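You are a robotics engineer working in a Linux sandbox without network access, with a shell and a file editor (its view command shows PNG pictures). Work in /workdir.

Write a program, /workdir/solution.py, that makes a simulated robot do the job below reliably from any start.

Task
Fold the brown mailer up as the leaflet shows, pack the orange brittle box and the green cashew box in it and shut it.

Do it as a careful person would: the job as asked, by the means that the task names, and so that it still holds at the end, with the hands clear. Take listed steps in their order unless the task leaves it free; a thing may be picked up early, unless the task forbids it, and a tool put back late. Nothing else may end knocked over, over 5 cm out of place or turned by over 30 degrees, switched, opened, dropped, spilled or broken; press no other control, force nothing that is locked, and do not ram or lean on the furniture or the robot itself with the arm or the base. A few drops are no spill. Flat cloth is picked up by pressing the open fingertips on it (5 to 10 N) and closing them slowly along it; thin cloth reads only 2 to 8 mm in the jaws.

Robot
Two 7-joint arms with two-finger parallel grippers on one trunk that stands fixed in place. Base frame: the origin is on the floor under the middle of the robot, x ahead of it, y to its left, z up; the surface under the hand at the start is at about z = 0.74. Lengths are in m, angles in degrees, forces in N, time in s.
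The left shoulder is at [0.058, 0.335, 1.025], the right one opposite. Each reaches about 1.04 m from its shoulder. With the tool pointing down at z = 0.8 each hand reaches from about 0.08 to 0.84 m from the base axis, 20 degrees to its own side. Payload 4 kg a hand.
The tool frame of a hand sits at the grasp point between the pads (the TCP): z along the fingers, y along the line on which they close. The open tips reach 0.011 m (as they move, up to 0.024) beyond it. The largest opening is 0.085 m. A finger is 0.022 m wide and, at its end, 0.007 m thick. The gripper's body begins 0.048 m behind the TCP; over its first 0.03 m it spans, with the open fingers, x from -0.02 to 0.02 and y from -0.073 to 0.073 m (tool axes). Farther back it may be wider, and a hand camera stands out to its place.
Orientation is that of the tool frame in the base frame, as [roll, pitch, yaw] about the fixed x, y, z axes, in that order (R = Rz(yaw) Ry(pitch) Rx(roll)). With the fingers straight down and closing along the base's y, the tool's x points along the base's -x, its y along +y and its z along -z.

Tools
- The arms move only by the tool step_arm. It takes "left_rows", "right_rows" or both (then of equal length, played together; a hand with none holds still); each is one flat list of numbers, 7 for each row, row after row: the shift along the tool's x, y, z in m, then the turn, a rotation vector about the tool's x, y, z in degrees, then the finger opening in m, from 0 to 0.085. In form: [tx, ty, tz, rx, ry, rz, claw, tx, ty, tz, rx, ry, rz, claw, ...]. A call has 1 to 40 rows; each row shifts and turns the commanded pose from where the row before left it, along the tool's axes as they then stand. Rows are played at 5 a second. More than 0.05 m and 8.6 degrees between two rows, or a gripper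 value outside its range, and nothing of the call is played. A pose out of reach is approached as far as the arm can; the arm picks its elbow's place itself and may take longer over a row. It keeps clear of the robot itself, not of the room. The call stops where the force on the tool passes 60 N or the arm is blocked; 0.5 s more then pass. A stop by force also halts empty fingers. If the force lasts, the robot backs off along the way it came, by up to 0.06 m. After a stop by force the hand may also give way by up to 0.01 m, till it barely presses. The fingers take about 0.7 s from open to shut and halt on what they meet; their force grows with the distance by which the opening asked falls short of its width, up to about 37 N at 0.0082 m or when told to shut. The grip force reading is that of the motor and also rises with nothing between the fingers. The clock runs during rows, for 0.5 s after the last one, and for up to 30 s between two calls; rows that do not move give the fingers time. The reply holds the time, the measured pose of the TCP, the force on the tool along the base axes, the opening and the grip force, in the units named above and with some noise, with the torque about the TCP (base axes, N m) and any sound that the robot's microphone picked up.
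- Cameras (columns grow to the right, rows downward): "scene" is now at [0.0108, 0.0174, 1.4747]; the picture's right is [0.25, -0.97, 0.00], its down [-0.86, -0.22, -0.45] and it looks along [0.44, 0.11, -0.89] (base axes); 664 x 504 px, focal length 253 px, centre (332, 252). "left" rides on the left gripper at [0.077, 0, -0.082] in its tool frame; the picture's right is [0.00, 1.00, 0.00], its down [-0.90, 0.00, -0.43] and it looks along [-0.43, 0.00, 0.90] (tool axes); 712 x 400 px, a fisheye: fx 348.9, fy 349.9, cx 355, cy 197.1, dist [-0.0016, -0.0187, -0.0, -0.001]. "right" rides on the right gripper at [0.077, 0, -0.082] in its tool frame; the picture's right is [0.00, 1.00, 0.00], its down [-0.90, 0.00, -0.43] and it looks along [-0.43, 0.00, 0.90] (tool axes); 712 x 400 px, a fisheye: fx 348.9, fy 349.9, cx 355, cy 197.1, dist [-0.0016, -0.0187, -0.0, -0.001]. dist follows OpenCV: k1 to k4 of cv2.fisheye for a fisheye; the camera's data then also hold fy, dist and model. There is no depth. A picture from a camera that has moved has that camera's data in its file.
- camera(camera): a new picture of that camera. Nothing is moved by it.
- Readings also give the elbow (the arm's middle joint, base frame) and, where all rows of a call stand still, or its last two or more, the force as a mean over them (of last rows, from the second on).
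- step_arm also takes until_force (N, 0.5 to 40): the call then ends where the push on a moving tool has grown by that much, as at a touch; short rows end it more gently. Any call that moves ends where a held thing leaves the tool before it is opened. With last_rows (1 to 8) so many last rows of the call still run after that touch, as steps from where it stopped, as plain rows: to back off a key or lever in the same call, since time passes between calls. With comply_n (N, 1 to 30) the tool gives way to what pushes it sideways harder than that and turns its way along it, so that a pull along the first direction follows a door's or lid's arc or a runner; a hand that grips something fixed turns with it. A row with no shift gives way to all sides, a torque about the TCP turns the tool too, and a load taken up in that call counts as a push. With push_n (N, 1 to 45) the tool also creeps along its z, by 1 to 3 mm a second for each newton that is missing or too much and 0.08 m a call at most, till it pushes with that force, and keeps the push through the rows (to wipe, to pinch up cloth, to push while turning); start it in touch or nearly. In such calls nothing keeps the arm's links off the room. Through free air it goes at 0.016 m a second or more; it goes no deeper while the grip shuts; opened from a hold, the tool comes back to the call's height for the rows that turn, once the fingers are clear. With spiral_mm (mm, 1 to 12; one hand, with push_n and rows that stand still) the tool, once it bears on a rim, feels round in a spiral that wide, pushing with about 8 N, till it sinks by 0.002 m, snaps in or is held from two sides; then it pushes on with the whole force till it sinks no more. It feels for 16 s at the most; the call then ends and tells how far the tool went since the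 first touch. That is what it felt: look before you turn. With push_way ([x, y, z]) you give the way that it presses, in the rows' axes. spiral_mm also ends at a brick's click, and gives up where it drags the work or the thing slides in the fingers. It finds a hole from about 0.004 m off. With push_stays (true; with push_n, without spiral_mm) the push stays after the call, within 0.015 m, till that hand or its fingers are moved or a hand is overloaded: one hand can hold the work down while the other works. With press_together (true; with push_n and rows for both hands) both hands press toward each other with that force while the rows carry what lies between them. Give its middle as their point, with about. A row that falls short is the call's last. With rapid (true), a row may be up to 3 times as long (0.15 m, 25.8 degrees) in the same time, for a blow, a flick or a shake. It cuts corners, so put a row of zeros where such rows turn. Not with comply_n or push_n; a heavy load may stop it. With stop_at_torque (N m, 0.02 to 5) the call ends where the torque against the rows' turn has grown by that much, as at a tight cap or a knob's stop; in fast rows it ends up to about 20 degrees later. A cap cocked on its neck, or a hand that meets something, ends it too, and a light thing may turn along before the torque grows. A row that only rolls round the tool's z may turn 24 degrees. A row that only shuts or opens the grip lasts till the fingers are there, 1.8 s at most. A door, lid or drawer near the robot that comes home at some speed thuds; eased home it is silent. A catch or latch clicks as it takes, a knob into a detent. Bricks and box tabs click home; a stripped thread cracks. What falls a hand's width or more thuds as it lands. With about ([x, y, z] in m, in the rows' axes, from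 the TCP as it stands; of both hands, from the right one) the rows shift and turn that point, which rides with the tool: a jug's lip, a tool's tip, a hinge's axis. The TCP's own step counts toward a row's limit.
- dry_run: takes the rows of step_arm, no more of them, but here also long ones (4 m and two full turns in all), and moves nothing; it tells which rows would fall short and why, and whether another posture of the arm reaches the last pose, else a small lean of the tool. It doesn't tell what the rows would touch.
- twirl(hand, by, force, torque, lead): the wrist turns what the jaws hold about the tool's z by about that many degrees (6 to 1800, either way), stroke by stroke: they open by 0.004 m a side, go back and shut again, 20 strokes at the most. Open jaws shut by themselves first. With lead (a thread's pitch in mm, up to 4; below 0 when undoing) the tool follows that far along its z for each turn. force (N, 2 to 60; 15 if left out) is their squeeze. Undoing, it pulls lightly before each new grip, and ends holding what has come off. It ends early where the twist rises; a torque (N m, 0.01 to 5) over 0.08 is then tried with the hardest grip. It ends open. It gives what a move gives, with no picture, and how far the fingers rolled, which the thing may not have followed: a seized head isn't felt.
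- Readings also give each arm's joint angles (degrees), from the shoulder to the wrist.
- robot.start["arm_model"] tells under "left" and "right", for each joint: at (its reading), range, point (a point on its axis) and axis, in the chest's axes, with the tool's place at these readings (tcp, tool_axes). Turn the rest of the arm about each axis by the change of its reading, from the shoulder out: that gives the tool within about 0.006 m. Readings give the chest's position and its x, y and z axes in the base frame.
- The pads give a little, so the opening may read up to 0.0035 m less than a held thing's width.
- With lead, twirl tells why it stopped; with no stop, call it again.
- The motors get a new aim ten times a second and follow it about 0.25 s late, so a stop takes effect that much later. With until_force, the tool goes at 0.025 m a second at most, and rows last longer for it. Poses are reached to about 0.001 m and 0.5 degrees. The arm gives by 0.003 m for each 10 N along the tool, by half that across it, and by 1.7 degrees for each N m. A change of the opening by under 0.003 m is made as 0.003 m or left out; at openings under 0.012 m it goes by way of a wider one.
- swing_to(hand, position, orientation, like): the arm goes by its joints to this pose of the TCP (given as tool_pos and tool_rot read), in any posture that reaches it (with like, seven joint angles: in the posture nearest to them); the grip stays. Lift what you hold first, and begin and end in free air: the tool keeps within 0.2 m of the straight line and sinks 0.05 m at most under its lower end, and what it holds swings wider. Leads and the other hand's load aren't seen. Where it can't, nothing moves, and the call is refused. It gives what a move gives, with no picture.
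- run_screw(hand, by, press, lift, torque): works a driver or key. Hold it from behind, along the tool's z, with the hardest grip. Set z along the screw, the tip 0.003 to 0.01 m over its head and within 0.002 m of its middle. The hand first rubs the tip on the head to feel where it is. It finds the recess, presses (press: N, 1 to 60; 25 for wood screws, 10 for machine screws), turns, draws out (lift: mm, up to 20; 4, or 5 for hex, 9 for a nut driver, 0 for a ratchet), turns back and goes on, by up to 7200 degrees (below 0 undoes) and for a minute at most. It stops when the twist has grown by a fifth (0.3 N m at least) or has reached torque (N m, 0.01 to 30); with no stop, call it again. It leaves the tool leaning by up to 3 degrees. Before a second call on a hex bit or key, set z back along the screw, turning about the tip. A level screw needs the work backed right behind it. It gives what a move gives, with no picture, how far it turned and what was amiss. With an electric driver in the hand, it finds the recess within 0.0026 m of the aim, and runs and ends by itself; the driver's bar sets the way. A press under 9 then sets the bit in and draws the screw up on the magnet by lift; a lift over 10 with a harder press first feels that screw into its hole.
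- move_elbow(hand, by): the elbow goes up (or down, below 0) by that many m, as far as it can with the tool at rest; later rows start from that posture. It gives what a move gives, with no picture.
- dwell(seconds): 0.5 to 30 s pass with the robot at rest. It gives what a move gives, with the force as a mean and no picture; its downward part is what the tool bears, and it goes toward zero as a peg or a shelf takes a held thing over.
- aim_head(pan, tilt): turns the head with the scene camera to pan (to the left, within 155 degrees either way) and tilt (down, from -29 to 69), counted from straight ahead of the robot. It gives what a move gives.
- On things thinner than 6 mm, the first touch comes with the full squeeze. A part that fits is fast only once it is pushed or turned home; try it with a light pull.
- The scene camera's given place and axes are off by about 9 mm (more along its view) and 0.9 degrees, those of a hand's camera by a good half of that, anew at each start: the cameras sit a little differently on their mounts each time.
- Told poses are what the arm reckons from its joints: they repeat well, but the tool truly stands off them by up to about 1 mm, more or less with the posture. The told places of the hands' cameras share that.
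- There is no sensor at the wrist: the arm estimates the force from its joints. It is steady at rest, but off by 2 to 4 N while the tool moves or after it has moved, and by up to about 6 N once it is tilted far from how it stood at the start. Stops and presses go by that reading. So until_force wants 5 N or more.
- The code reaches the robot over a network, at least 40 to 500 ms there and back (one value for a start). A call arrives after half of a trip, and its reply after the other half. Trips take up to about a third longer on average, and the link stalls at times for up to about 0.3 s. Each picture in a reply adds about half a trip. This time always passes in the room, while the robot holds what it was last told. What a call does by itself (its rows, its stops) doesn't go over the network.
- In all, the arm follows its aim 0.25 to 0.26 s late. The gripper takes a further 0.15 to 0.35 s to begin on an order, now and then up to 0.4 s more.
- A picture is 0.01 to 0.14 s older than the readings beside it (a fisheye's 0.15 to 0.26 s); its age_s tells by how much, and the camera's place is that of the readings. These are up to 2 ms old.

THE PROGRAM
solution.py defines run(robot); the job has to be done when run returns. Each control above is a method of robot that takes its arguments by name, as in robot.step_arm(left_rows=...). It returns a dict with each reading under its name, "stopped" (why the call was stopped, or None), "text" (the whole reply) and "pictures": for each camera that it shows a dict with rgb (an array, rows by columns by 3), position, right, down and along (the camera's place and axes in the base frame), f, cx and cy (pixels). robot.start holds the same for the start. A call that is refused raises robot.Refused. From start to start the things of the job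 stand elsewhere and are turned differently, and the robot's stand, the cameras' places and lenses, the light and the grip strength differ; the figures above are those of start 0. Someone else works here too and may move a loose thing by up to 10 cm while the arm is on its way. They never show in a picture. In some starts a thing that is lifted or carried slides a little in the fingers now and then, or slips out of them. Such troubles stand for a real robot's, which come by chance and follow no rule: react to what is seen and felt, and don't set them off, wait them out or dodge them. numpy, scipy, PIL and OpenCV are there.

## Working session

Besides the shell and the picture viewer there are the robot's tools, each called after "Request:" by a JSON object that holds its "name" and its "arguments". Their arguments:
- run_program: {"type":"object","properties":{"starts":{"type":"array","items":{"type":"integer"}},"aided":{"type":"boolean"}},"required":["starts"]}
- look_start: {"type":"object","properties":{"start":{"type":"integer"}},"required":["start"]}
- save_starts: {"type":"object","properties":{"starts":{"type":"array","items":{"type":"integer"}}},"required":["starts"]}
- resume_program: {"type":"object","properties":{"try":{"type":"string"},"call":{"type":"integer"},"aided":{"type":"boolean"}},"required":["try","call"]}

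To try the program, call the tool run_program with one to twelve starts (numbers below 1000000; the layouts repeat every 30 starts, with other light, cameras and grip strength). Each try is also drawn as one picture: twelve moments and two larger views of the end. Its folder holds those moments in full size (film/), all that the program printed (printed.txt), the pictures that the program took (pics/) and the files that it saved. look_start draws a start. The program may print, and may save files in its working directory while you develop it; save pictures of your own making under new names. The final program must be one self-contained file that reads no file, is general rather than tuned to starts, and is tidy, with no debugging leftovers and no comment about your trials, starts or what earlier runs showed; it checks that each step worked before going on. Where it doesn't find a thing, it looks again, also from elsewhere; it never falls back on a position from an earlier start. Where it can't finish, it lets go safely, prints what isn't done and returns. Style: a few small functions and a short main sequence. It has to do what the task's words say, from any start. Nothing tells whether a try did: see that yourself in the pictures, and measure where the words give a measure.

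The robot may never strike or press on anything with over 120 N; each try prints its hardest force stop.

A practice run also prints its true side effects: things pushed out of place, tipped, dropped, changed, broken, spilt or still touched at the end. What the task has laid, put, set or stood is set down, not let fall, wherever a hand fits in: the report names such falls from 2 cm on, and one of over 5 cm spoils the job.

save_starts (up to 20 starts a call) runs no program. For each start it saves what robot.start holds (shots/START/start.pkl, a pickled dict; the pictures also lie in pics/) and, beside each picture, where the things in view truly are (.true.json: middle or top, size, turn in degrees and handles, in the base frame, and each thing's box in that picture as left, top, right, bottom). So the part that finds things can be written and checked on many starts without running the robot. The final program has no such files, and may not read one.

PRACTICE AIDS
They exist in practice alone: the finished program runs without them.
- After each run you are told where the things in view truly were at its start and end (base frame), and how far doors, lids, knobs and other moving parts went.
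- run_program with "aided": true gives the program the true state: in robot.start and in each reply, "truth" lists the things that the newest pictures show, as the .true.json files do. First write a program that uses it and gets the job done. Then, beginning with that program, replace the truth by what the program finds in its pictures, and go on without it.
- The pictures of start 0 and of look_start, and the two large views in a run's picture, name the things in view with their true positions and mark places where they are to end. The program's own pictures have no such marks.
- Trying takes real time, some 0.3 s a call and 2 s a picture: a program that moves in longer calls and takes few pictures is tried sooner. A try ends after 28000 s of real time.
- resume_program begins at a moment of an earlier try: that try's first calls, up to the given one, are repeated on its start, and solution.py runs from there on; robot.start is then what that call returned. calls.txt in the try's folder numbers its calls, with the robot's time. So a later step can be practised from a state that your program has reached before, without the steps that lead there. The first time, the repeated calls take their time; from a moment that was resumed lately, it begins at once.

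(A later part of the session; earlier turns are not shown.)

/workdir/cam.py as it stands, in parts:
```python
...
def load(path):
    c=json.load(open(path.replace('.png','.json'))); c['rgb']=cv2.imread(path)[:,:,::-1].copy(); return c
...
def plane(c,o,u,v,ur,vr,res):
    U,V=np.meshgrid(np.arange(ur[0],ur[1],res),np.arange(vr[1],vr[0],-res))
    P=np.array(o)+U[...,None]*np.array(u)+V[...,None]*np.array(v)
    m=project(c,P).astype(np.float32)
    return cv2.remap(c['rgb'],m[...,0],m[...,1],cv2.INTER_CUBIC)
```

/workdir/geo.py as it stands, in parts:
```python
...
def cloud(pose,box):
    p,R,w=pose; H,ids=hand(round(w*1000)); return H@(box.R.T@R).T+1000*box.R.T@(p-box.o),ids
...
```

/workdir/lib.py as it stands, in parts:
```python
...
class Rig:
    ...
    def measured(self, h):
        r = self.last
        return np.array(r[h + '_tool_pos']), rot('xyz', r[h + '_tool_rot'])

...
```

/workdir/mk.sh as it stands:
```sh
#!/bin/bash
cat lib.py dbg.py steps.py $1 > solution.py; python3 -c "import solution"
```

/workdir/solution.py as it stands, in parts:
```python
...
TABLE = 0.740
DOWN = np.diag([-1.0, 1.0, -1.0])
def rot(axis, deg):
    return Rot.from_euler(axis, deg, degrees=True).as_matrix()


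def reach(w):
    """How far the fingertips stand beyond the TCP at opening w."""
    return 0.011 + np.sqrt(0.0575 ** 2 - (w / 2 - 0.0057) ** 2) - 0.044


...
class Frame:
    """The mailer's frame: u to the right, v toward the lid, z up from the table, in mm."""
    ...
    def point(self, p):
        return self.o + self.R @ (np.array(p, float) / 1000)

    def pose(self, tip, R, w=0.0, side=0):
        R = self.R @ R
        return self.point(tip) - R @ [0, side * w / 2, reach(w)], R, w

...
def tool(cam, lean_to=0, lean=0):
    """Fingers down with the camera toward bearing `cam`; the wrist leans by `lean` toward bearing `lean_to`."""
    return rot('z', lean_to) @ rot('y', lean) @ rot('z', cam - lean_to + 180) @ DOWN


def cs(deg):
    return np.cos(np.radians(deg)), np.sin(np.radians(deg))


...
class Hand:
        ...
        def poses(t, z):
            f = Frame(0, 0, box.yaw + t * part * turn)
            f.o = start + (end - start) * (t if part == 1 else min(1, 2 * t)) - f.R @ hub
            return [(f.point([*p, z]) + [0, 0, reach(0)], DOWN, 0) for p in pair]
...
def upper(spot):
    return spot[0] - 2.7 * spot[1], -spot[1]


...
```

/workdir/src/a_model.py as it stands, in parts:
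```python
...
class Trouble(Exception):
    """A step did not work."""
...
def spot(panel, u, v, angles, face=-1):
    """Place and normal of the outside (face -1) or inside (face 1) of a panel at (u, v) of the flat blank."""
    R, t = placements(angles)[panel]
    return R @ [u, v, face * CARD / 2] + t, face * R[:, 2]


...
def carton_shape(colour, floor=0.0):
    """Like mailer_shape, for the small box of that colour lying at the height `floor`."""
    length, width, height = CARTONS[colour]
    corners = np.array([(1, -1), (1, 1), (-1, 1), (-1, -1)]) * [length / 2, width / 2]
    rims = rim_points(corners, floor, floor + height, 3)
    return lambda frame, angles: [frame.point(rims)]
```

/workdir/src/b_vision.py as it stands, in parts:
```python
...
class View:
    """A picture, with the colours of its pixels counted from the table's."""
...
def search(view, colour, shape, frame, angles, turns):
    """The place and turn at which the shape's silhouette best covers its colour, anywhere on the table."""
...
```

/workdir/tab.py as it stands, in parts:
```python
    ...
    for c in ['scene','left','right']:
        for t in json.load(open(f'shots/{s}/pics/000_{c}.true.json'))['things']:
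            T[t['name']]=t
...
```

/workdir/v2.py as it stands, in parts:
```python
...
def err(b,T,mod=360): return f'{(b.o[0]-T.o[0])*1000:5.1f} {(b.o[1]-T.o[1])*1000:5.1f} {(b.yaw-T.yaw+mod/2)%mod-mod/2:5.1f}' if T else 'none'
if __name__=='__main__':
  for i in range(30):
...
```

```bash
cd /workdir
cat > src/c_rig.py <<'E'


# ---------------------------------------------------------------- motion

WORK, PARK, TRAY = Frame(0.487, -0.22, -90), Frame(0.47, -0.21, -90), Frame(0.45, -0.20, -90)


def between(a, b, t):
    """The pose at the share t of the way from a to b."""
    turn = Rot.from_matrix(a[1].T @ b[1]).as_rotvec()
    return a[0] + t * (b[0] - a[0]), a[1] @ Rot.from_rotvec(t * turn).as_matrix(), a[2] + t * (b[2] - a[2])


def apart(a, b):
    """The distance (m) and the angle (degrees) between two poses."""
    return np.array([np.linalg.norm(b[0] - a[0]), np.degrees(Rot.from_matrix(a[1].T @ b[1]).magnitude())])


def split(paths, step):
    """Cut the hands' paths into rows that the arms can play: for each row, a pose for each hand."""
    rows = [{hand: hand.aim for hand in paths}]
    for i in range(max(map(len, paths.values()))):
        legs = {hand: (rows[-1][hand], path[min(i, len(path) - 1)]) for hand, path in paths.items()}
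        count = max(int(np.ceil((apart(*leg) / [step, 8.4]).max())) for leg in legs.values())
        for t in np.linspace(0, 1, max(count, 1) + 1)[1:]:
            rows.append({hand: between(*leg, t) for hand, leg in legs.items()})
    return rows[1:]


class Hand:
    """One hand. Places (mm) and bearings are given as for the right hand; the left hand mirrors them."""

    def __init__(self, rig, name, sign):
        self.rig, self.name, self.sign = rig, name, sign
        self.aim = self.measured()

    def read(self, what):
        return np.array(self.rig.last[f'{self.name}_{what}'])

    def measured(self):
        return self.read('tool_pos'), rot('xyz', self.read('tool_rot')), min(float(self.read('width')), 0.085)

    def at(self, tip, cam=270, to=0, lean=0, w=0, side=0, spin=0, frame=None):
        """The pose with the tip at `tip`; see tool and Frame.pose. `spin` then turns it about the u axis."""
        if self.sign < 0:
            cam, to = 180 - cam, 180 - to
        R = rot('x', spin) @ tool(cam, to, lean)
        return (frame or self.rig.box).pose(np.multiply(tip, [self.sign, 1, 1]), R, w / 1000, self.sign * side)

    def touch(self, place, normal, cam, to, lean, gap=0):
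        """The pose in which the shut fingertips touch a face of the card."""
        return self.at(place + normal * (gap + np.abs(normal @ tool(cam, to, lean)) @ [11, 7, 0]), cam, to, lean)

    def row(self, pose):
        """The numbers of the row that leads from the commanded pose to this one."""
        (p, R, _), self.aim = self.aim, pose
        turn = Rot.from_matrix(R.T @ pose[1]).as_rotvec(degrees=True)
        return [float(x) for x in (*(pose[0] - p) @ R, *turn, np.clip(pose[2], 0, 0.085))]

    def bearing(self, R):
        """The camera's bearing, counted without a jump over the wrist's range of roll."""
        R = rot('z', 90) @ R
        x = Rot.align_vectors([[0, 0, -1]], [R[:, 2]])[0].apply(R[:, 0])
        return (np.degrees(np.arctan2(x[1], self.sign * x[0])) + 45) % 360 - 45

    def route(self, goal, height):
        """Up to `height` (mm), across, and down to `goal`."""
        a, b = ((np.r_[p[:2], max(p[2], TABLE + height / 1000)], R, w) for p, R, w in (self.aim, goal))
        start, end = self.bearing(a[1]), self.bearing(b[1])
        rolls = [(between(a, b, t)[0], tool(self.sign * (start + t * (end - start) - 90)), b[2]) for t in (1 / 3, 2 / 3)]
        return [a, *rolls * bool(abs(end - start) > 120), b, goal]

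    def move(self, *poses, **options):
        return self.rig.play({self: poses}, **options)

    def go(self, goal, height):
        self.move(*self.route(goal, height), step=0.045)

    def expect_grip(self, low, high, what):
        if not low <= 1000 * self.read('width') <= high:
            raise Trouble(f'the {self.name} hand does not hold {what}')


class Rig:
    """The robot, and the mailer as it was last seen."""

    def __init__(self, robot):
        self.robot, self.last = robot, robot.start
        self.hands = self.left, self.right = Hand(self, 'left', -1), Hand(self, 'right', 1)
        self.mounts = {name: np.zeros(6) for name in ('scene', 'left', 'right')}
        self.box, self.angles, self.clicks = WORK, {}, 0

    def do(self, control, **arguments):
        self.last = getattr(self.robot, control)(**arguments)
        self.clicks += self.last.get('heard', '').count('click')

    def play(self, paths, step=0.03, **options):
        """Move hands together, each through its list of poses. Tells whether a touch ended the move."""
        rows = split(paths, step)
        while rows:
            goals = {hand: hand.aim for hand in self.hands}
            numbers = {hand.name + '_rows': [x for row in rows[:40] for x in hand.row(row[hand])] for hand in rows[0]}
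            self.do('step_arm', **numbers, **options)
            why = self.last['stopped'] or ''
            short = [hand for hand in self.hands if f'{hand.name} hand out of reach' in self.last['text']]
            for hand in self.hands if why else short:
                hand.aim = *hand.measured()[:2], hand.aim[2]
            if 'left the tool' in why:
                rows = rows[int(re.search(r'row (\d+)', why).group(1)) - 1:]
                rows = split({hand: [row.get(hand, goals[hand]) for row in rows] for hand in self.hands}, step)
            elif short or 'blocked' in why or 'passed its limit' in why:
                raise Trouble(why or f'the {short[0].name} hand could not reach its place')
            elif why:
                return True
            else:
                rows = rows[40:]
        return False

    def views(self, *cameras):
        return [View(name, self.robot.camera(camera=name)['pictures'][name], self.mounts) for name in cameras]


def park(rig, *hands, tip=(185, -50, 140), cam=270, lean=10):
    """Take hands to where they are clear of the mailer and their cameras see it."""
    rig.play({hand: hand.route(hand.at(tip, cam, 0, lean, frame=PARK), 110) for hand in hands}, step=0.045)
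    for hand in hands:
        if apart(hand.aim, hand.measured())[0] > 0.0025:
            hand.aim = *hand.measured()[:2], 0.0


def raise_elbow(rig):
    """Bring the left elbow in over the arm, away from the room's side wall."""
    if rig.left.read('elbow')[1] > 0.24:
        rig.do('move_elbow', hand='left', by=0.2)


def get_ready(rig):
    """Bring both arms into the posture that leaves their wrists room to roll, and aim the head at the table."""
    rig.play({hand: [(np.r_[hand.aim[0][:2], 1.09], hand.aim[1], 0.0)] for hand in rig.hands})
    for hand, y, posture in ((rig.left, 0.15, [20, 25, -10, 85, 5, 70, 150]), (rig.right, -0.25, [-20, 30, -55, 90, 28, 72, 140])):
        hand.aim = np.array([0.44, y, 1.09]), DOWN, 0.0
        rig.do('swing_to', hand=hand.name, position=list(hand.aim[0]), orientation=[180, 0, 180], like=posture)
    rig.do('aim_head', pan=-8, tilt=57)


def let_go(rig):
    """Open the fingers a little and draw both hands back along them."""
    for hand in rig.hands:
        p, R, w = hand.measured()
        w = min(w + 0.012, 0.085) if w > 0.002 else 0.0
        hand.move(*[(p, R, w)] * 3, (p - 0.07 * R[:, 2], R, w))
E
cat > src/d_steps.py <<'E'


# ---------------------------------------------------------------- finding and squaring up the mailer

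def find_mailer(rig, views, guesses):
    """The best fit among the guessed fold angles: near the last known place or, failing that, anywhere."""
    def best(frame):
        return max((fit(views, 'brown', mailer_shape, frame, angles) for angles in guesses), key=lambda f: f[0])
    found = best(rig.box)
    if found[0] < 0.75:
        frame = search(views[0], 'brown', mailer_shape, rig.box, guesses[0], range(0, 360, 5))
        found = max(found, best(frame), key=lambda f: f[0])
    return found


def look(rig, *changes):
    """Find the mailer's place and fold angles; `changes` are angles that it may have taken on since the last look."""
    guesses = [{**rig.angles, **change} for change in changes] + [rig.angles]
    for tip in ((185, -50, 140), (185, -110, 200), (240, -80, 250)):
        park(rig, *rig.hands, tip=tip)
        share, box, angles = find_mailer(rig, rig.views('scene', 'left', 'right'), guesses)
        if share > 0.5:
            rig.box, rig.angles = box, angles
            return raise_elbow(rig)
    raise Trouble('the mailer was not found')


def drag(rig, turn, hub):
    """Slide the flat blank under two fingertips, so that it turns and its middle goes to `hub`."""
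    box, middle = rig.box, np.array([0, 65, 0])
    pairs = [sorted(pair, key=lambda p: (rot('z', box.yaw + turn / 2) @ [*p, 0])[1], reverse=True)
             for pair in ([(135, 0), (-135, 0)], [(0, 185), (0, -85)])]
    pair = max(pairs, key=lambda p: (rot('z', box.yaw + turn / 2) @ [*np.subtract(*p), 0])[1])

    def fingers(t, z):
        frame = Frame(*box.point(middle)[:2] + t * (hub - box.point(middle))[:2], box.yaw + t * turn)
        return {hand: (frame.point([*p, z] - middle) - R[:, 2] * reach(0), R, 0.0)
                for hand, p, R in zip(rig.hands, pair, (tool(180, 90, 8), DOWN))}
    rig.play({hand: hand.route(pose, 120) for hand, pose in fingers(0, 20).items()}, step=0.045)
    way = [fingers(0, -2)] + [fingers(t, -2) for t in np.linspace(0, 1.15, 8)] + [fingers(1.15, 20)]
    rig.play({hand: [poses[hand] for poses in way] for hand in rig.hands}, step=0.015)


def square_up(rig):
    """Drag the blank to the place where both hands can work on it, with its lid away from the robot."""
    for _ in range(14):
        look(rig)
        turn = (WORK.yaw - rig.box.yaw + 180) % 360 - 180
        if abs(turn) < 2.5 and np.linalg.norm(rig.box.o - WORK.o) < 0.01:
            return
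        hub = WORK.point([0, 65 if abs(turn) < 35 else -15, 0])
        far = np.linalg.norm(rig.box.point([0, 65, 0]) - hub) > 0.04
        drag(rig, np.clip(turn, -45, 45) * (abs(turn) < 35 or not far), hub)
    raise Trouble('the blank would not slide into place')


def calibrate(rig):
    """Correct the cameras' mounts from pictures of the flat blank that are taken from opposite sides."""
    views = rig.views('scene', 'left', 'right')
    park(rig, *rig.hands, tip=(135, 120, 150), cam=90, lean=0)
    views += rig.views('left', 'right')
    park(rig, *rig.hands)
    share, rig.box, _ = fit(views, 'brown', mailer_shape, rig.box, {}, calibrate=True)
    if share < 0.7:
        raise Trouble('the pictures of the blank do not agree')


# ---------------------------------------------------------------- folding; A is the hand that acts, H the one that holds

def hold(H, u, v, depth, to, lean, height=120):
    """Press the shut fingertips on the card, aiming `depth` mm into it."""
    H.go(H.at([u, v, 25], 270, to, lean), height)
    H.move(H.at([u, v, CARD - depth], 270, to, lean))


def crease(A, pose_at, angles, back):
    """Push a panel through the angles, keep it there till the crease sets, and leave it by the angles in `back`."""
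    A.move(*map(pose_at, angles))
    A.rig.do('dwell', seconds=10)
    A.move(*map(pose_at, back))


def lift_wall(A, H, wall):
    """Peel up an ear of the back or the front wall, lift the wall by it, and flatten the ear again."""
    e, ear = (1 if wall == 'back' else -1), f'right {wall} ear'
    cam, top = 180 - 90 * e, 56 + 6 * e

    def pad(u, z, lean=8):
        return A.at([u, 92 * e, z], cam, 0, lean, 50, e)

    def grip(a, w=0, out=0):
        tip = rot('x', e * a) @ [119 + out, 30 * e, 19 + out] + [0, 61.5 * e, CARD / 2]
        return A.at(tip, cam, 0, 45, w, spin=e * a)

    def press(a):
        return A.touch(*spot(ear, 150, 78 * e, {ear: a, wall: 23}, face=1), cam, 0, 20)
    hold(H, 20, 32 * e, 17, -5 - 10 * e, 42)
    A.go(pad(169, 15), 150)
    A.move(pad(169, -1.5), pad(152, -1.5), step=0.004)
    A.move(*[pad(92 + 60 * cs(a)[0], 60 * cs(a)[1] - 0.5) for a in (5, 10, 20, 30, 40, 50, 58)])
    A.move(pad(150, 50), pad(175, 42, 20), pad(175, 10, 45), pad(128, 10, 45))
    A.move(grip(0, 24), grip(0, 12), *[grip(0)] * 3)
    A.expect_grip(1.5, 6, f'the {wall} ear')
    A.move(*map(grip, np.linspace(0, top, 8)))
    A.move(*map(grip, np.linspace(top, top / 2, 4)), *[grip(top / 2, 30)] * 2, grip(top / 2, 30, 35))
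    A.move(A.at([150, 75 * e, 75], cam, 0, 20), press(40), press(15), press(-7))
    A.move(press(50))


def fold_back_wall(A, H):
    """Reach under the lifted lid and push the back wall over, first by the lid and then by the wall itself."""
    def at(a, u=130):
        place = spot('back', np.interp(a, [82, 92], [u, 10]), np.interp(a, [82, 92], [200, 112]), {'back': a})
        return A.touch(*place, 90, np.interp(a, [50, 82, 92], [0, 20, 70]), np.interp(a, [82, 92, 120], [50, 30, 15]),
                       gap=np.interp(a, [20, 80], [14, 0]))
    hold(H, 55, -92, 17, -45, 45, height=80)
    A.go(at(20, 185), 130)
    crease(A, at, np.r_[20:82:5, 82:92:1.7, 92:140:2.6], (120, 100, 92))
    A.move(A.at([10, 140, 60], 90, 70, 30), A.at([220, 130, 80], 90, 40, 30))


def fold_front_wall(A, H):
    """Push the lifted front wall over by its upper edge."""
    def at(a):
        r, below = np.interp(a, [80, 110], [63, 48]), np.interp(a, [20, 80, 110], [12, 17, 0])
        return A.at([30, -74 - r * cs(a)[0], 1.4 + r * cs(a)[1] - below], 270, 0, np.interp(a, [20, 90], [0, 25]))
    hold(H, 15, 11, 13, 0, 28)
    A.go(A.at([30, -145, 8]), 120)
    crease(A, at, np.r_[17:90:9, 90:142:3], (100, 60))


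def fold_ear(A, wall):
    e, ear = (1 if wall == 'back' else -1), f'right {wall} ear'

    def at(a, out=47):
        to = np.interp(a, [0, 45, 145], [45, 15, -15] if e > 0 else [-30, 0, 25])
        lean = np.interp(a, [90, 145], [43, 35]) if e > 0 else 28
        return A.touch(*spot(ear, 100 + out, 77 * e, {ear: a, wall: 77}), 270, to, lean)
    A.go(at(-15, 70 + 20 * e), 110)
    crease(A, at, np.linspace(-15, 150, 20), (130, 110, 90, 70))
    A.move(at(60, 60))


def fold_ears(A, H):
    """Push in the two ears on A's side."""
    hold(H, 20, 0, 10, 0, 15)
    fold_ear(A, 'back')
    fold_ear(A, 'front')


def under_side(A, outer, roll, w=0):
    """A fingertip on the outside of the inner side wall, which is rolled over the outer one by `roll` degrees."""
    top = min(roll - 10, 90)
    place, normal = spot('right inner', 218, 0, {'right outer': outer, 'right top': top, 'right inner': roll - top})
    lean = np.interp(outer, [30, 85], [30, 0])
    out = np.array([cs(lean)[0], 0, -cs(lean)[1]])
    return A.at(place + 4.5 * (normal * abs(normal @ out) + out), 270, 0, lean, w, 1)


def lift_side(A, H):
    """Peel up the free edge of the side flap, get under it and raise the flap."""
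    def pad(u, z):
        return A.at([u, 0, z], 270, 0, 8, 50, -1)
    arc = [(np.interp(a, [25, 45], [66, 63]), *cs(a)) for a in (5, 10, 20, 25, 30, 35, 40, 45, 50, 55)]
    hold(H, 18, 0, 13, 0, 3)
    A.go(pad(245, 15), 150)
    A.move(pad(245, -1.5), pad(230, -1.5), step=0.004)
    A.move(*[pad(164 + r * c, r * s - 0.5) for r, c, s in arc])
    A.move(pad(225, 55), pad(270, 55), A.at([255, 0, 40], 270, 0, 30), A.at([255, 0, 8], 270, 0, 30))
    A.move(*[under_side(A, a, 25) for a in (*range(0, 91, 10), 70, 50, 35)])


def pinch_ears(H):
    """Press on the two ears on H's side and draw them together, which stands the front and back walls upright."""
    def at(z, w):
        return H.at([100, 0, z], 180, w=w)
    H.go(at(80, 85), 110)
    H.move(at(68, 85), at(59, 85), step=0.004)
    H.move(*[at(np.interp(w, [53, 85], [49, 58]), w) for w in (*range(81, 52, -4), 53, 53)])


def pinch_side(H):
    """Take the finished side wall on H's side between the fingers."""
    H.go(H.at([100, 0, 85], w=35), 100)
    H.move(H.at([100, 0, 45], w=35), *[H.at([100, 0, 45], w=6)] * 3, H.at([100, 0, 41], w=6))
    H.expect_grip(7, 16, 'the side wall')


def roll_side(A):
    """Roll the inner side wall over the ears, squeeze it to the outer one and press down till its tabs click home."""
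    def at(u, z, w, side=0):
        return A.at([u, 30, z], 270, 270, 33, w, side)
    A.move(*[under_side(A, a, 30) for a in range(50, 91, 10)], *[under_side(A, 90, 30, w) for w in (15, 30, 45, 60, 75, 75)])
    A.move(*[under_side(A, 90, roll, 75) for roll in np.linspace(30, 135, 15)])
    A.move(at(66, 33, 75, 1), at(70, 27, 65, 1), *[at(74, 27, w, 1) for w in (55, 45, 37, 32, 32)])
    A.move(*[at(105, 22, w, -1) for w in (26, 22, 18, 14, 8.3, 8.3, 8.3)])
    A.rig.clicks = 0
    A.move(at(97, -5, 8.3), step=0.003)
    for squeeze in (6, 6, 3, 0):
        A.move(*[at(97, -7, 14)] * 5)
        if A.rig.clicks:
            break
        A.move(*[at(97, -6, squeeze)] * 5)
    A.move(at(99, 10, 14), at(100, 20, 25), *[at(100, 24, 40)] * 2, at(100, 90, 40))


def fold_side(A, H, first):
    """Fold the double wall on A's side; H steadies the other side by its ears or, once that is done, by its wall."""
    if first:
        pinch_ears(H)
        roll_side(A)
        H.move(H.at([100, -4, 64], 180, w=53), H.at([100, -15, 90], 180, w=53))
    else:
        pinch_side(H)
        roll_side(A)
        H.move(*[H.at([100, 0, 46], w=35)] * 3, H.at([100, 0, 85], w=35))


def shift_tray(H):
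    """Slide the tray by its side wall to where the left hand reaches all of it."""
    pinch_side(H)
    H.move(H.at([100, 0, 45], w=6), H.at([100, 0, 45], w=6, frame=TRAY), step=0.015)
    H.rig.box = TRAY
    H.move(*[H.at([100, 0, 46], w=35)] * 3, H.at([100, 0, 85], w=35))


def fold_flap(A, H):
    """Fold the tuck flap forward while H holds the standing lid by a wing."""
    def wing(z, w, v=61.5):
        return H.at([130, v, z], 0, 0, 15, w)

    def at(a):
        return A.touch(*spot('flap', -76, 289, {'flap': a, 'back': 90}), 270, 0, 28)
    H.go(wing(185, 40), 200)
    H.move(wing(135, 40), *[wing(135, 0)] * 4)
    H.expect_grip(1.5, 6, 'the wing')
    A.go(at(-20), 275)
    crease(A, at, np.r_[-20:90:9, 90:143:4], (120, 100, 80, 55))
    A.move(A.at([100, 0, 215], 270, 0, 28), A.at([185, -50, 215], 270, 0, 10))
    H.move(*[wing(136, 40)] * 3, wing(190, 40), wing(190, 40, -50))


def fold_wing(A, H):
    """Fold the wing on A's side forward while H holds the front wall."""
    def wall(z, w, v=-61.5):
        return H.at([-5, v, z], 0, 0, 10, w)

    def at(a, out=45):
        return A.touch(*spot('right wing', 91.8 + out, 185, {'right wing': a, 'back': 90}), 180,
                       np.interp(a, [0, 60, 140], [20, 0, -25]), np.interp(a, [90, 150], [50, 56]))
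    H.go(wall(75, 30, -85), 110)
    H.move(wall(72, 30), wall(35, 30), *[wall(35, 0)] * 4, wall(29, 0))
    H.expect_grip(1.5, 6, 'the front wall')
    A.go(at(20, 95), 130)
    A.move(at(-20, 85), at(-20))
    crease(A, at, np.r_[-20:145:9, 145:164:3], (120, 100, 80, 55))
    A.move(at(55, 70))
    H.move(wall(35, 0), *[wall(36, 30)] * 3, wall(72, 30), wall(75, 30, -85))


def fork(A, lid, back, w, tilt=50):
    """The open hand astride the lid's front corner, its rear fingertip on the lid `back` mm from the corner."""
    place, _ = spot('lid', -40, 244 - back, {'lid': lid, 'back': 90})
    return A.at(place, 0, 270, lid - tilt, w, -1)


def shut_lid(A, H):
    """Swing the lid down with one finger while the other bends the flap in behind the front wall."""
    def tuck(lid, flap):
        back, (c, s), (c2, s2) = np.interp(flap, [75, 116], [40, 55]), cs(50), cs(50 + flap)
        return fork(A, lid, back, back * (s - c * s2 / c2) + 3.5)
    H.go(H.at([140, 0, 80], 0, 0, 30), 110)
    H.move(H.at([108, 0, 75], 0, 0, 30), H.at([108, 0, 51], 0, 0, 30))
    A.go(A.at([-40, 72, 147], 0, w=85, side=-1), 250)
    A.move(*[fork(A, lid, 40, 85, tilt=lid) for lid in range(0, 51, 4)])
    A.move(*[tuck(50, flap) for flap in (75, 85, 95, 105, 110, 116, 116, 116)])
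    A.move(*[tuck(lid, 116) for lid in (54, 58, 62, 66, 69)])
    A.move(*[fork(A, 69, 55, w) for w in range(58, 86, 3)])
    A.move(*[fork(A, lid, 55, 85, tilt=lid - 19) for lid in range(72, 94, 3)])
    A.rig.do('dwell', seconds=10)
    A.move(A.at([-40, -20, 110], 0, w=85, side=-1))
    park(A.rig, A)
E
cat > src/e_pack.py <<'E'


# ---------------------------------------------------------------- packing

def find_carton(views, colour, near=None, floor=0.0):
    """The small box's frame in these views, or None."""
    shape = carton_shape(colour, floor)
    frame = search(views[0], colour, shape, near or Frame(0.45, 0.2, 0), {}, range(0, 180, 15))
    share, frame, _ = fit(views, colour, shape, frame, {})
    return frame if share > 0.5 else None


def locate_carton(rig, colour):
    """Look for a small box on the table: with the head, then from above with the hands."""
    L = rig.left
    for place in (None, (380, -30), (520, -30)):
        if place:
            L.go(L.at([*place, 270], frame=PARK), 290)
        for name in rig.mounts:
            frame = find_carton(rig.views(name), colour)
            if frame:
                return frame
    raise Trouble(f'the {colour} box was not found')


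def pick(rig, colour):
    """Take a small box by its long sides with the left hand, after a close look at it."""
    L, width = rig.left, CARTONS[colour][1]

    def over(frame, z, w):
        return Frame(*frame.o[:2], (frame.yaw - 190) % 180 + 190).pose([0, 0, z], tool(0), w / 1000)
    frame = locate_carton(rig, colour)
    for _ in range(4):
        L.go(over(frame, 60, width + 24), 110)
        aimed, frame = frame, find_carton(rig.views('left'), colour, frame) or locate_carton(rig, colour)
        if np.linalg.norm(frame.o - aimed.o) < 0.012:
            break
    L.go(over(frame, 30, width + 24), 0)
    if L.move(over(frame, 6, width + 24), until_force=9):
        raise Trouble(f'the fingers came down on the {colour} box')
    L.move(*[over(frame, 3, width - 6)] * 4)
    L.expect_grip(width - 4.5, width + 3, f'the {colour} box')


def put(rig, colour, u):
    """Carry the held box low to the tray and set it down inside, `u` mm to the left of the middle."""
    L, width = rig.left, CARTONS[colour][1]

    def at(z, w=width - 6, u=u, v=4):
        return L.at([u, v, z], w=w)
    L.go(at(35, u=190, v=-20), 55)
    L.move(at(80, u=190, v=-20), at(80, v=-10), at(80))
    L.expect_grip(width - 4.5, width + 3, f'the {colour} box any more')
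    L.move(at(15))
    L.move(at(8), at(5.5))
    L.move(*[at(6.5, width + 7)] * 4, at(35, width + 7))


def pack(rig, colour):
    """Set the orange box in left of the middle and push it on to the left; set the green one in beside it."""
    L = rig.left
    pick(rig, colour)
    put(rig, colour, 22 if colour == 'orange' else -26)
    if colour == 'orange':
        L.move(L.at([0, 4, 35], w=20), *[L.at([-18, 4, 35])] * 3, *[L.at([u, 4, 8]) for u in (-18, -6, 6, 15)], L.at([10, 4, 35]))
    L.move(L.at([0, 0, 85], w=40), L.at([0, -50, 140], w=40))
E
cat > src/f_main.py <<'E'


# ---------------------------------------------------------------- the job

def fold(rig, result, action, *arguments):
    """Do an action until the pictures show the fold angles in `result`."""
    for _ in range(3):
        try:
            action(*arguments)
        except Trouble as trouble:
            print(f'{trouble}; trying again')
            let_go(rig)
        look(rig, result)
        if all(rig.angles.get(panel, 0) > 0.7 * angle for panel, angle in result.items()):
            return
    raise Trouble(f'the {" and the ".join(result)} would not fold')


def plan(rig):
    L, R = rig.hands
    yield 'ready', get_ready, rig
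    yield 'square', square_up, rig
    yield 'calibrate', calibrate, rig
    yield 'lift back', fold, rig, {'back': 16, 'right back ear': 12}, lift_wall, R, L, 'back'
    yield 'back', fold, rig, {'back': 78}, fold_back_wall, R, L
    yield 'lift front', fold, rig, {'front': 16}, lift_wall, R, L, 'front'
    yield 'front', fold, rig, {'front': 78}, fold_front_wall, R, L
    for A, H in ((R, L), (L, R)):
        yield A.name + ' ears', fold, rig, {A.name + ' back ear': 88, A.name + ' front ear': 88}, fold_ears, A, H
    for A, H in ((R, L), (L, R)):
        yield A.name + ' lift', fold, rig, {A.name + ' outer': 30, A.name + ' inner': 22}, lift_side, A, H
        yield A.name + ' side', fold, rig, {A.name + ' outer': 90, A.name + ' top': 92, A.name + ' inner': 88, 'back': 90, 'front': 90}, fold_side, A, H, A is R
    yield 'shift', fold, rig, {}, shift_tray, R
    yield 'orange', fold, rig, {}, pack, rig, 'orange'
    yield 'green', fold, rig, {}, pack, rig, 'green'
    yield 'flap', fold, rig, {'flap': 85}, fold_flap, R, L
    for A, H in ((R, L), (L, R)):
        yield A.name + ' wing', fold, rig, {A.name + ' wing': 90}, fold_wing, A, H
    yield 'lid', fold, rig, {'lid': 89}, shut_lid, R, L


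def run(robot):
    rig = Rig(robot)
    for name, step, *arguments in plan(rig):
        step(*arguments)
E
cat > src/z_dbg.py <<'E'


# ================================================================ DEBUG
import inspect, os, pickle, time
LOG = open('log.txt', 'w') if os.getcwd() != '/workdir' else None
np.set_printoptions(suppress=True, precision=1)
SHORT = {'front wall':'F','back wall':'B','lid':'LID','left front ear':'lfe','right front ear':'rfe','left back ear':'lbe','right back ear':'rbe','left outer wall':'lo','left wall top':'lt','left inner wall':'li','right outer wall':'ro','right wall top':'rt','right inner wall':'ri','left lid wing':'lw','right lid wing':'rw','tuck flap':'T'}
MINE = {'front':'F','back':'B','lid':'LID','flap':'T', **{f'{s} {n}': s[0] + k for s in ('left','right') for n, k in (('front ear','fe'),('back ear','be'),('outer','o'),('top','t'),('inner','i'),('wing','w'))}}
SEEN, NOW, THINGS, CALLS, RIG = {}, {}, {}, [0], [None]
def note(*a): print(*a, file=LOG, flush=True)
def ints(x): return ','.join(f'{v:.0f}' for v in x)
FLAT = {'front wall':(0,-93.3),'back wall':(0,93),'lid':(0,184.3),'left outer wall':(-134.8,0),'right outer wall':(134.8,0),'left inner wall':(-204.3,0),'right inner wall':(204.3,0)}
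def true_frame():
    if 'brown mailer' not in THINGS: return None
    m = THINGS['brown mailer']; c = np.array(m['centre'][:2]); y0 = m['yaw']; a = []
    for n, t in THINGS.items():
        if n[13:] in FLAT:
            d = np.array(t['centre'][:2]) - c; e = rot('z', y0)[:2, :2] @ FLAT[n[13:]]
            x = (e[0]*d[1]-e[1]*d[0]) / (np.linalg.norm(e)*np.linalg.norm(d))
            if abs(x) < 0.03 and np.linalg.norm(d) > 0.05: a.append((np.degrees(x), d @ d))
    a = np.array(a + [(0, 0.02)])
    return Frame(*c, y0 + np.clip(np.average(a[:, 0], weights=a[:, 1]), -0.5, 0.5))
def rel(f, box): return ints(1000 * (f.o - box.o)[:2] @ box.R[:2, :2]) + f' y{(f.yaw - box.yaw + 180) % 360 - 180:.1f}'
def absorb(r):
    for t in r.get('truth') or []:
        THINGS[t['name']] = t
        if 'now' in t: NOW[SHORT.get(t['name'][13:], t['name'])] = t['now']
def say(rig, control):
    r, box = rig.last, rig.box
    st = [f for f in inspect.stack(0)[2:12] if f.function not in ('do', 'play', 'move', 'go', '<lambda>', 'logged')]
    s = f"{CALLS[0]} {st[0].function}" + ('' if control == 'step_arm' else '.' + control)
    for h in rig.hands:
        p, R, w = h.measured()
        s += f" {h.name[0].upper()}" + ints(1000 * (p + R[:, 2] * reach(w) - box.o) @ box.R) + (f" w{h.read('width')*1000:.0f}" if w > 0.001 else '') + " f" + ints(h.read('force') @ box.R)
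        if apart(h.aim, h.measured())[0] > 0.027: s += f" !!off q{ints(h.read('joint angles'))}"
    if r['stopped']: s += ' STOP ' + str(r['stopped'])[:200]
    for k in r:
        if not k.startswith(('left_','right_','chest','head','stop','t','pictures','hardest','arm_model')) and 'allow a turn' not in k and control != 'move_elbow' or 'the ' in k and 'allow a turn' not in k and control != 'move_elbow': s += f' <{k}: {r[k]}>'
    if r['left_elbow'][1] > 0.38: s += f" ELB{r['left_elbow'][1]:.2f}"
    absorb(r); f = true_frame()
    if f:
        s += ' | M' + rel(f, box) + (f" tilt{THINGS['brown mailer']['tilt']}" if THINGS['brown mailer']['tilt'] > 1 else '')
        for k in sorted(NOW):
            if abs(NOW[k] - SEEN.get(k, 0)) >= 2.5: s += f' {k}={NOW[k]:.0f}'; SEEN[k] = NOW[k]
        for c in CARTONS:
            for n, t in THINGS.items():
                if n.startswith(c) and np.linalg.norm(np.subtract(t['centre'], SEEN.get(c, t['centre']))) > 0.002: s += f" {c}@{ints(1000 * (t['centre'] - box.o) @ box.R)} y{t['yaw'] - box.yaw:.0f}"
                if n.startswith(c): SEEN[c] = t['centre']
    note(s)
_do, _views, _fit, _look, _plan = Rig.do, Rig.views, fit, look, plan
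def logged(self, control, **a):
    _do(self, control, **a); CALLS[0] += 1; say(self, control)
Rig.do = logged
def views(self, *cameras):
    out = []
    for name in cameras:
        r = self.robot.camera(camera=name); CALLS[0] += 1; absorb(r)
        out.append(View(name, r['pictures'][name], self.mounts)); out[-1].call = CALLS[0]
    return out
Rig.views = views
RECORD = []
def fit(views, colour, shape, frame, angles, calibrate=False):
    t0 = time.process_time(); out = _fit(views, colour, shape, frame, angles, calibrate)
    t = [t for n, t in THINGS.items() if n.startswith(colour)]
    f = true_frame() if colour == 'brown' else Frame(*t[0]['centre'][:2], t[0]['yaw']) if t else None
    note(f"    fit {colour} {[v.call for v in views]} share {out[0]:.2f}", 'err ' + rel(out[1], f) if f else f'at {out[1].o[:2] * 1000} {out[1].yaw:.1f}',
         ' '.join(f"{MINE[k]}={a:.0f}" + (f"/{NOW[MINE[k]]:.0f}" if MINE[k] in NOW else '') for k, a in out[2].items()), f'{time.process_time() - t0:.1f}s')
    if calibrate: note('    mounts', {k: list(np.round(v, 2)) for k, v in views[0].mounts.items()})
    RECORD.append(dict(calls=[v.call for v in views], names=[v.name for v in views], colour=colour, frame=(*frame.o[:2], frame.yaw), angles=dict(angles), mounts={k: v.copy() for k, v in views[0].mounts.items()},
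                       true=f and (*f.o[:2], f.yaw), now={k: NOW[m] for k, m in MINE.items() if m in NOW}))
    pickle.dump(RECORD, open('fits.pkl', 'wb'))
    return out
def plan(rig):
    RIG[0] = rig; go = FIRST is None
    absorb(rig.last)
    if not go:
        CALLS[0] = STATE['call']; rig.box = Frame(*STATE['box']); rig.angles = STATE['angles']; rig.mounts.update({k: np.array(v) for k, v in STATE['mounts'].items()})
        for h in rig.hands: h.aim = np.array(STATE[h.name][0]), np.array(STATE[h.name][1]), STATE[h.name][2]
    states = {}
    for item in _plan(rig):
        go = go or item[0] == FIRST
        if item[0] == LAST: return
        if go:
            states[item[0]] = dict(call=CALLS[0], box=[*map(float, rig.box.o[:2]), float(rig.box.yaw)], angles={k: float(v) for k, v in rig.angles.items()}, mounts={k: v.tolist() for k, v in rig.mounts.items()},
                                   **{h.name: (h.aim[0].tolist(), h.aim[1].tolist(), float(h.aim[2])) for h in rig.hands})
            pickle.dump(states, open('states.pkl', 'wb'))
            note(f"== {item[0]} (resume at call {CALLS[0]}, t={rig.last.get('time')})")
            yield item
E
cat > build.sh <<'E'
#!/bin/bash
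# ./build.sh            final
# ./build.sh dbg [LAST|-] [RUNDIR FIRST]
cd /workdir
cat src/[a-y]_*.py > solution.py
if [ "$1" = dbg ]; then
  cat src/z_dbg.py >> solution.py
  python3 - "$2" "$3" "$4" >> solution.py <<'P'
import sys,pickle
last,run,first=sys.argv[1:4]
print('LAST =',repr(last if last not in ('','-') else None)); print('FIRST =',repr(first or None))
if first:
    s=pickle.load(open(f'runs/{run}/states.pkl','rb'))[first]; print('STATE =',repr(s)); print('resume at call',s['call'],file=sys.stderr)
P
fi
python3 -c "import solution"
E
chmod +x build.sh; ./build.sh dbg && wc -l solution.py
```

```text
891 solution.py
```

```bash
cd /workdir && cat > dry.py <<'E'
"""Run the plan against a fake robot; report clearance of the hands to leaflets, back wall, each other and the card."""
import sys, json, pickle, numpy as np, geo
from scipy.spatial import cKDTree
src=''.join(open(f).read() for f in sorted(__import__('glob').glob('src/[a-y]_*.py')))
S={}; exec(src,S); globals().update({k:v for k,v in S.items() if not k.startswith('__')})
LEAF={}
for s in range(30):
    for c in ['scene','left','right']:
        for t in json.load(open(f'shots/{s}/pics/000_{c}.true.json'))['things']:
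            if t['name']=='leaflet':
                a,b=np.meshgrid(np.linspace(-0.21,0.21,85),np.linspace(0,1,60)); a,b=a.ravel(),b.ravel()
                P=np.vstack([np.c_[a,-0.0965+0.135*b,0.74+0.265*b],np.c_[a,0.0965-0.058*b,0.74+0.265*b]])
                LEAF[s]=P@rot('z',t['yaw']).T+[*t['centre'][:2],0]
ids=np.concatenate([np.full(len(p),s) for s,p in LEAF.items()]); TREE=cKDTree(np.vstack(list(LEAF.values())))
class Fake:
    def __init__(s):
        s.pose={h:(np.array([0.44,y,1.09]),DOWN,0.0) for h,y in (('left',0.15),('right',-0.25))}; s.trace=[]; s.start=s.reply()
    def reply(s):
        r={'stopped':None,'text':''}
        for h,(p,R,w) in s.pose.items(): r.update({h+'_tool_pos':p,h+'_tool_rot':Rot.from_matrix(R).as_euler('xyz',degrees=True),h+'_width':w,h+'_elbow':[0,0,0],h+'_force':[0,0,0]})
        return r
    def step_arm(s,left_rows=None,right_rows=None,**k):
        rows={h:np.reshape(x,(-1,7)) for h,x in (('left',left_rows),('right',right_rows)) if x}
        for i in range(len(next(iter(rows.values())))):
            for h,x in rows.items():
                p,R,_=s.pose[h]; assert np.linalg.norm(x[i,:3])<=0.05 and np.linalg.norm(x[i,3:6])<=8.6
                s.pose[h]=p+R@x[i,:3],R@Rot.from_rotvec(x[i,3:6],degrees=True).as_matrix(),x[i,6]
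            s.trace.append(dict(s.pose))
        return s.reply()
    def __getattr__(s,n): return lambda **k: s.reply()
Hand.expect_grip=lambda *a:None
def fake_look(rig,*ch):
    park(rig,*rig.hands)
    for c in ch[:1]: rig.angles.update(c)
S['look']=fake_look; Rig.views=lambda *a,**k:[]; S['fit']=lambda v,c,s,f,a,calibrate=False:(1,f,a)
S['find_carton']=lambda v,c,near=None,floor=0:near or Frame(0.45,0.2,30)
O=Frame(0,0,0); O.o[2]=0
def report(name,trace):
    best={}
    def keep(k,v,x=''):
        if v<best.get(k,(1e9,))[0]: best[k]=(v,x)
    for n,t in enumerate(trace):
        C={h:geo.cloud((p,R,round(w,2)),O) for h,(p,R,w) in t.items()}
        L,R_=C['left'][0][::5]/1000,C['right'][0][::5]/1000
        d,j=TREE.query(L,distance_upper_bound=0.06); i=d.argmin()
        if d[i]<1: keep('leaflet',d[i]*1000,f"layout {ids[j[i]]} {geo.NAMES[C['left'][1][::5][i]]} row {n}")
        keep('wall',800-1000*max(L[:,0].max(),R_[:,0].max()),f'row {n}')
        d=cKDTree(L).query(R_,distance_upper_bound=0.04)[0].min()
        if d<1: keep('hands',d*1000,f'row {n}')
        for h,(p,R,w) in t.items():
            e=p-0.313*R[:,2]-[0.058,0.335 if h=='left' else -0.335,1.025]
            keep('near '+h,np.linalg.norm(e)*1000-260,f'row {n}'); keep('far '+h,734-np.linalg.norm(e)*1000,f'row {n}')
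    print(f'{name:12s} {len(trace):4d} rows', '; '.join(f'{k} {v:.0f} ({x})' for k,(v,x) in best.items() if v<30))
if __name__=='__main__':
    robot=Fake(); rig=Rig(robot)
    for name,step,*a in plan(rig):
        robot.trace=[]; step(*a)
        if len(sys.argv)<2 or any(x in name for x in sys.argv[1:]): report(name,robot.trace)
E
time python3 dry.py
```

```text
ready           1 rows 
square          8 rows 
calibrate      52 rows 
lift back     133 rows 
back          120 rows wall -39 (row 83); far right 2 (row 83)
lift front     79 rows 
front          57 rows hands 28 (row 43)
right ears     86 rows wall -7 (row 15); far right 2 (row 15)
left ears      84 rows wall -6 (row 14); far left 8 (row 18); leaflet 0 (layout 10 wrist row 24)
right lift     69 rows hands 14 (row 53)
right side    146 rows near right 16 (row 80); hands 22 (row 50)
left lift      68 rows leaflet 1 (layout 10 body row 43); hands 17 (row 52)
left side     125 rows 
shift          25 rows 
orange         63 rows 
green          56 rows 
flap          137 rows hands 13 (row 78)
right wing    137 rows 
left wing     137 rows leaflet 1 (layout 10 link row 59)
lid           195 rows hands 23 (row 100)
real	0m2.667s
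user	0m2.776s
sys	0m0.089s
```

```bash
cd /workdir && cat > room2.py <<'E'
import cv2,numpy as np,cam
ims=[]
for i in (10,21,18,12,24,29,14,22,9,11,20,26):
    c=cam.load(f'shots/{i}/pics/000_scene.png')
    im=cam.plane(c,(0,0,0.74),(0,-1,0),(1,0,0),(-0.35,0.75),(0.15,1.0),0.0028)[:,:,::-1].copy()
    for x in (0.3,0.33,0.78,0.8): cv2.line(im,(0,int((1.0-x)/0.0028)),(400,int((1.0-x)/0.0028)),(0,0,255),1)
    for y in (0.03,-0.5): cv2.line(im,(int((0.35-y)/0.0028),0),(int((0.35-y)/0.0028),400),(255,0,0),1)
    cv2.putText(im,str(i),(3,15),0,0.55,(0,255,255),2); ims.append(im[:300,:390])
cv2.imwrite('m.png',np.vstack([np.hstack(ims[r*4:r*4+4]) for r in range(3)]))
E
python3 room2.py
```

```text
(no output)
```

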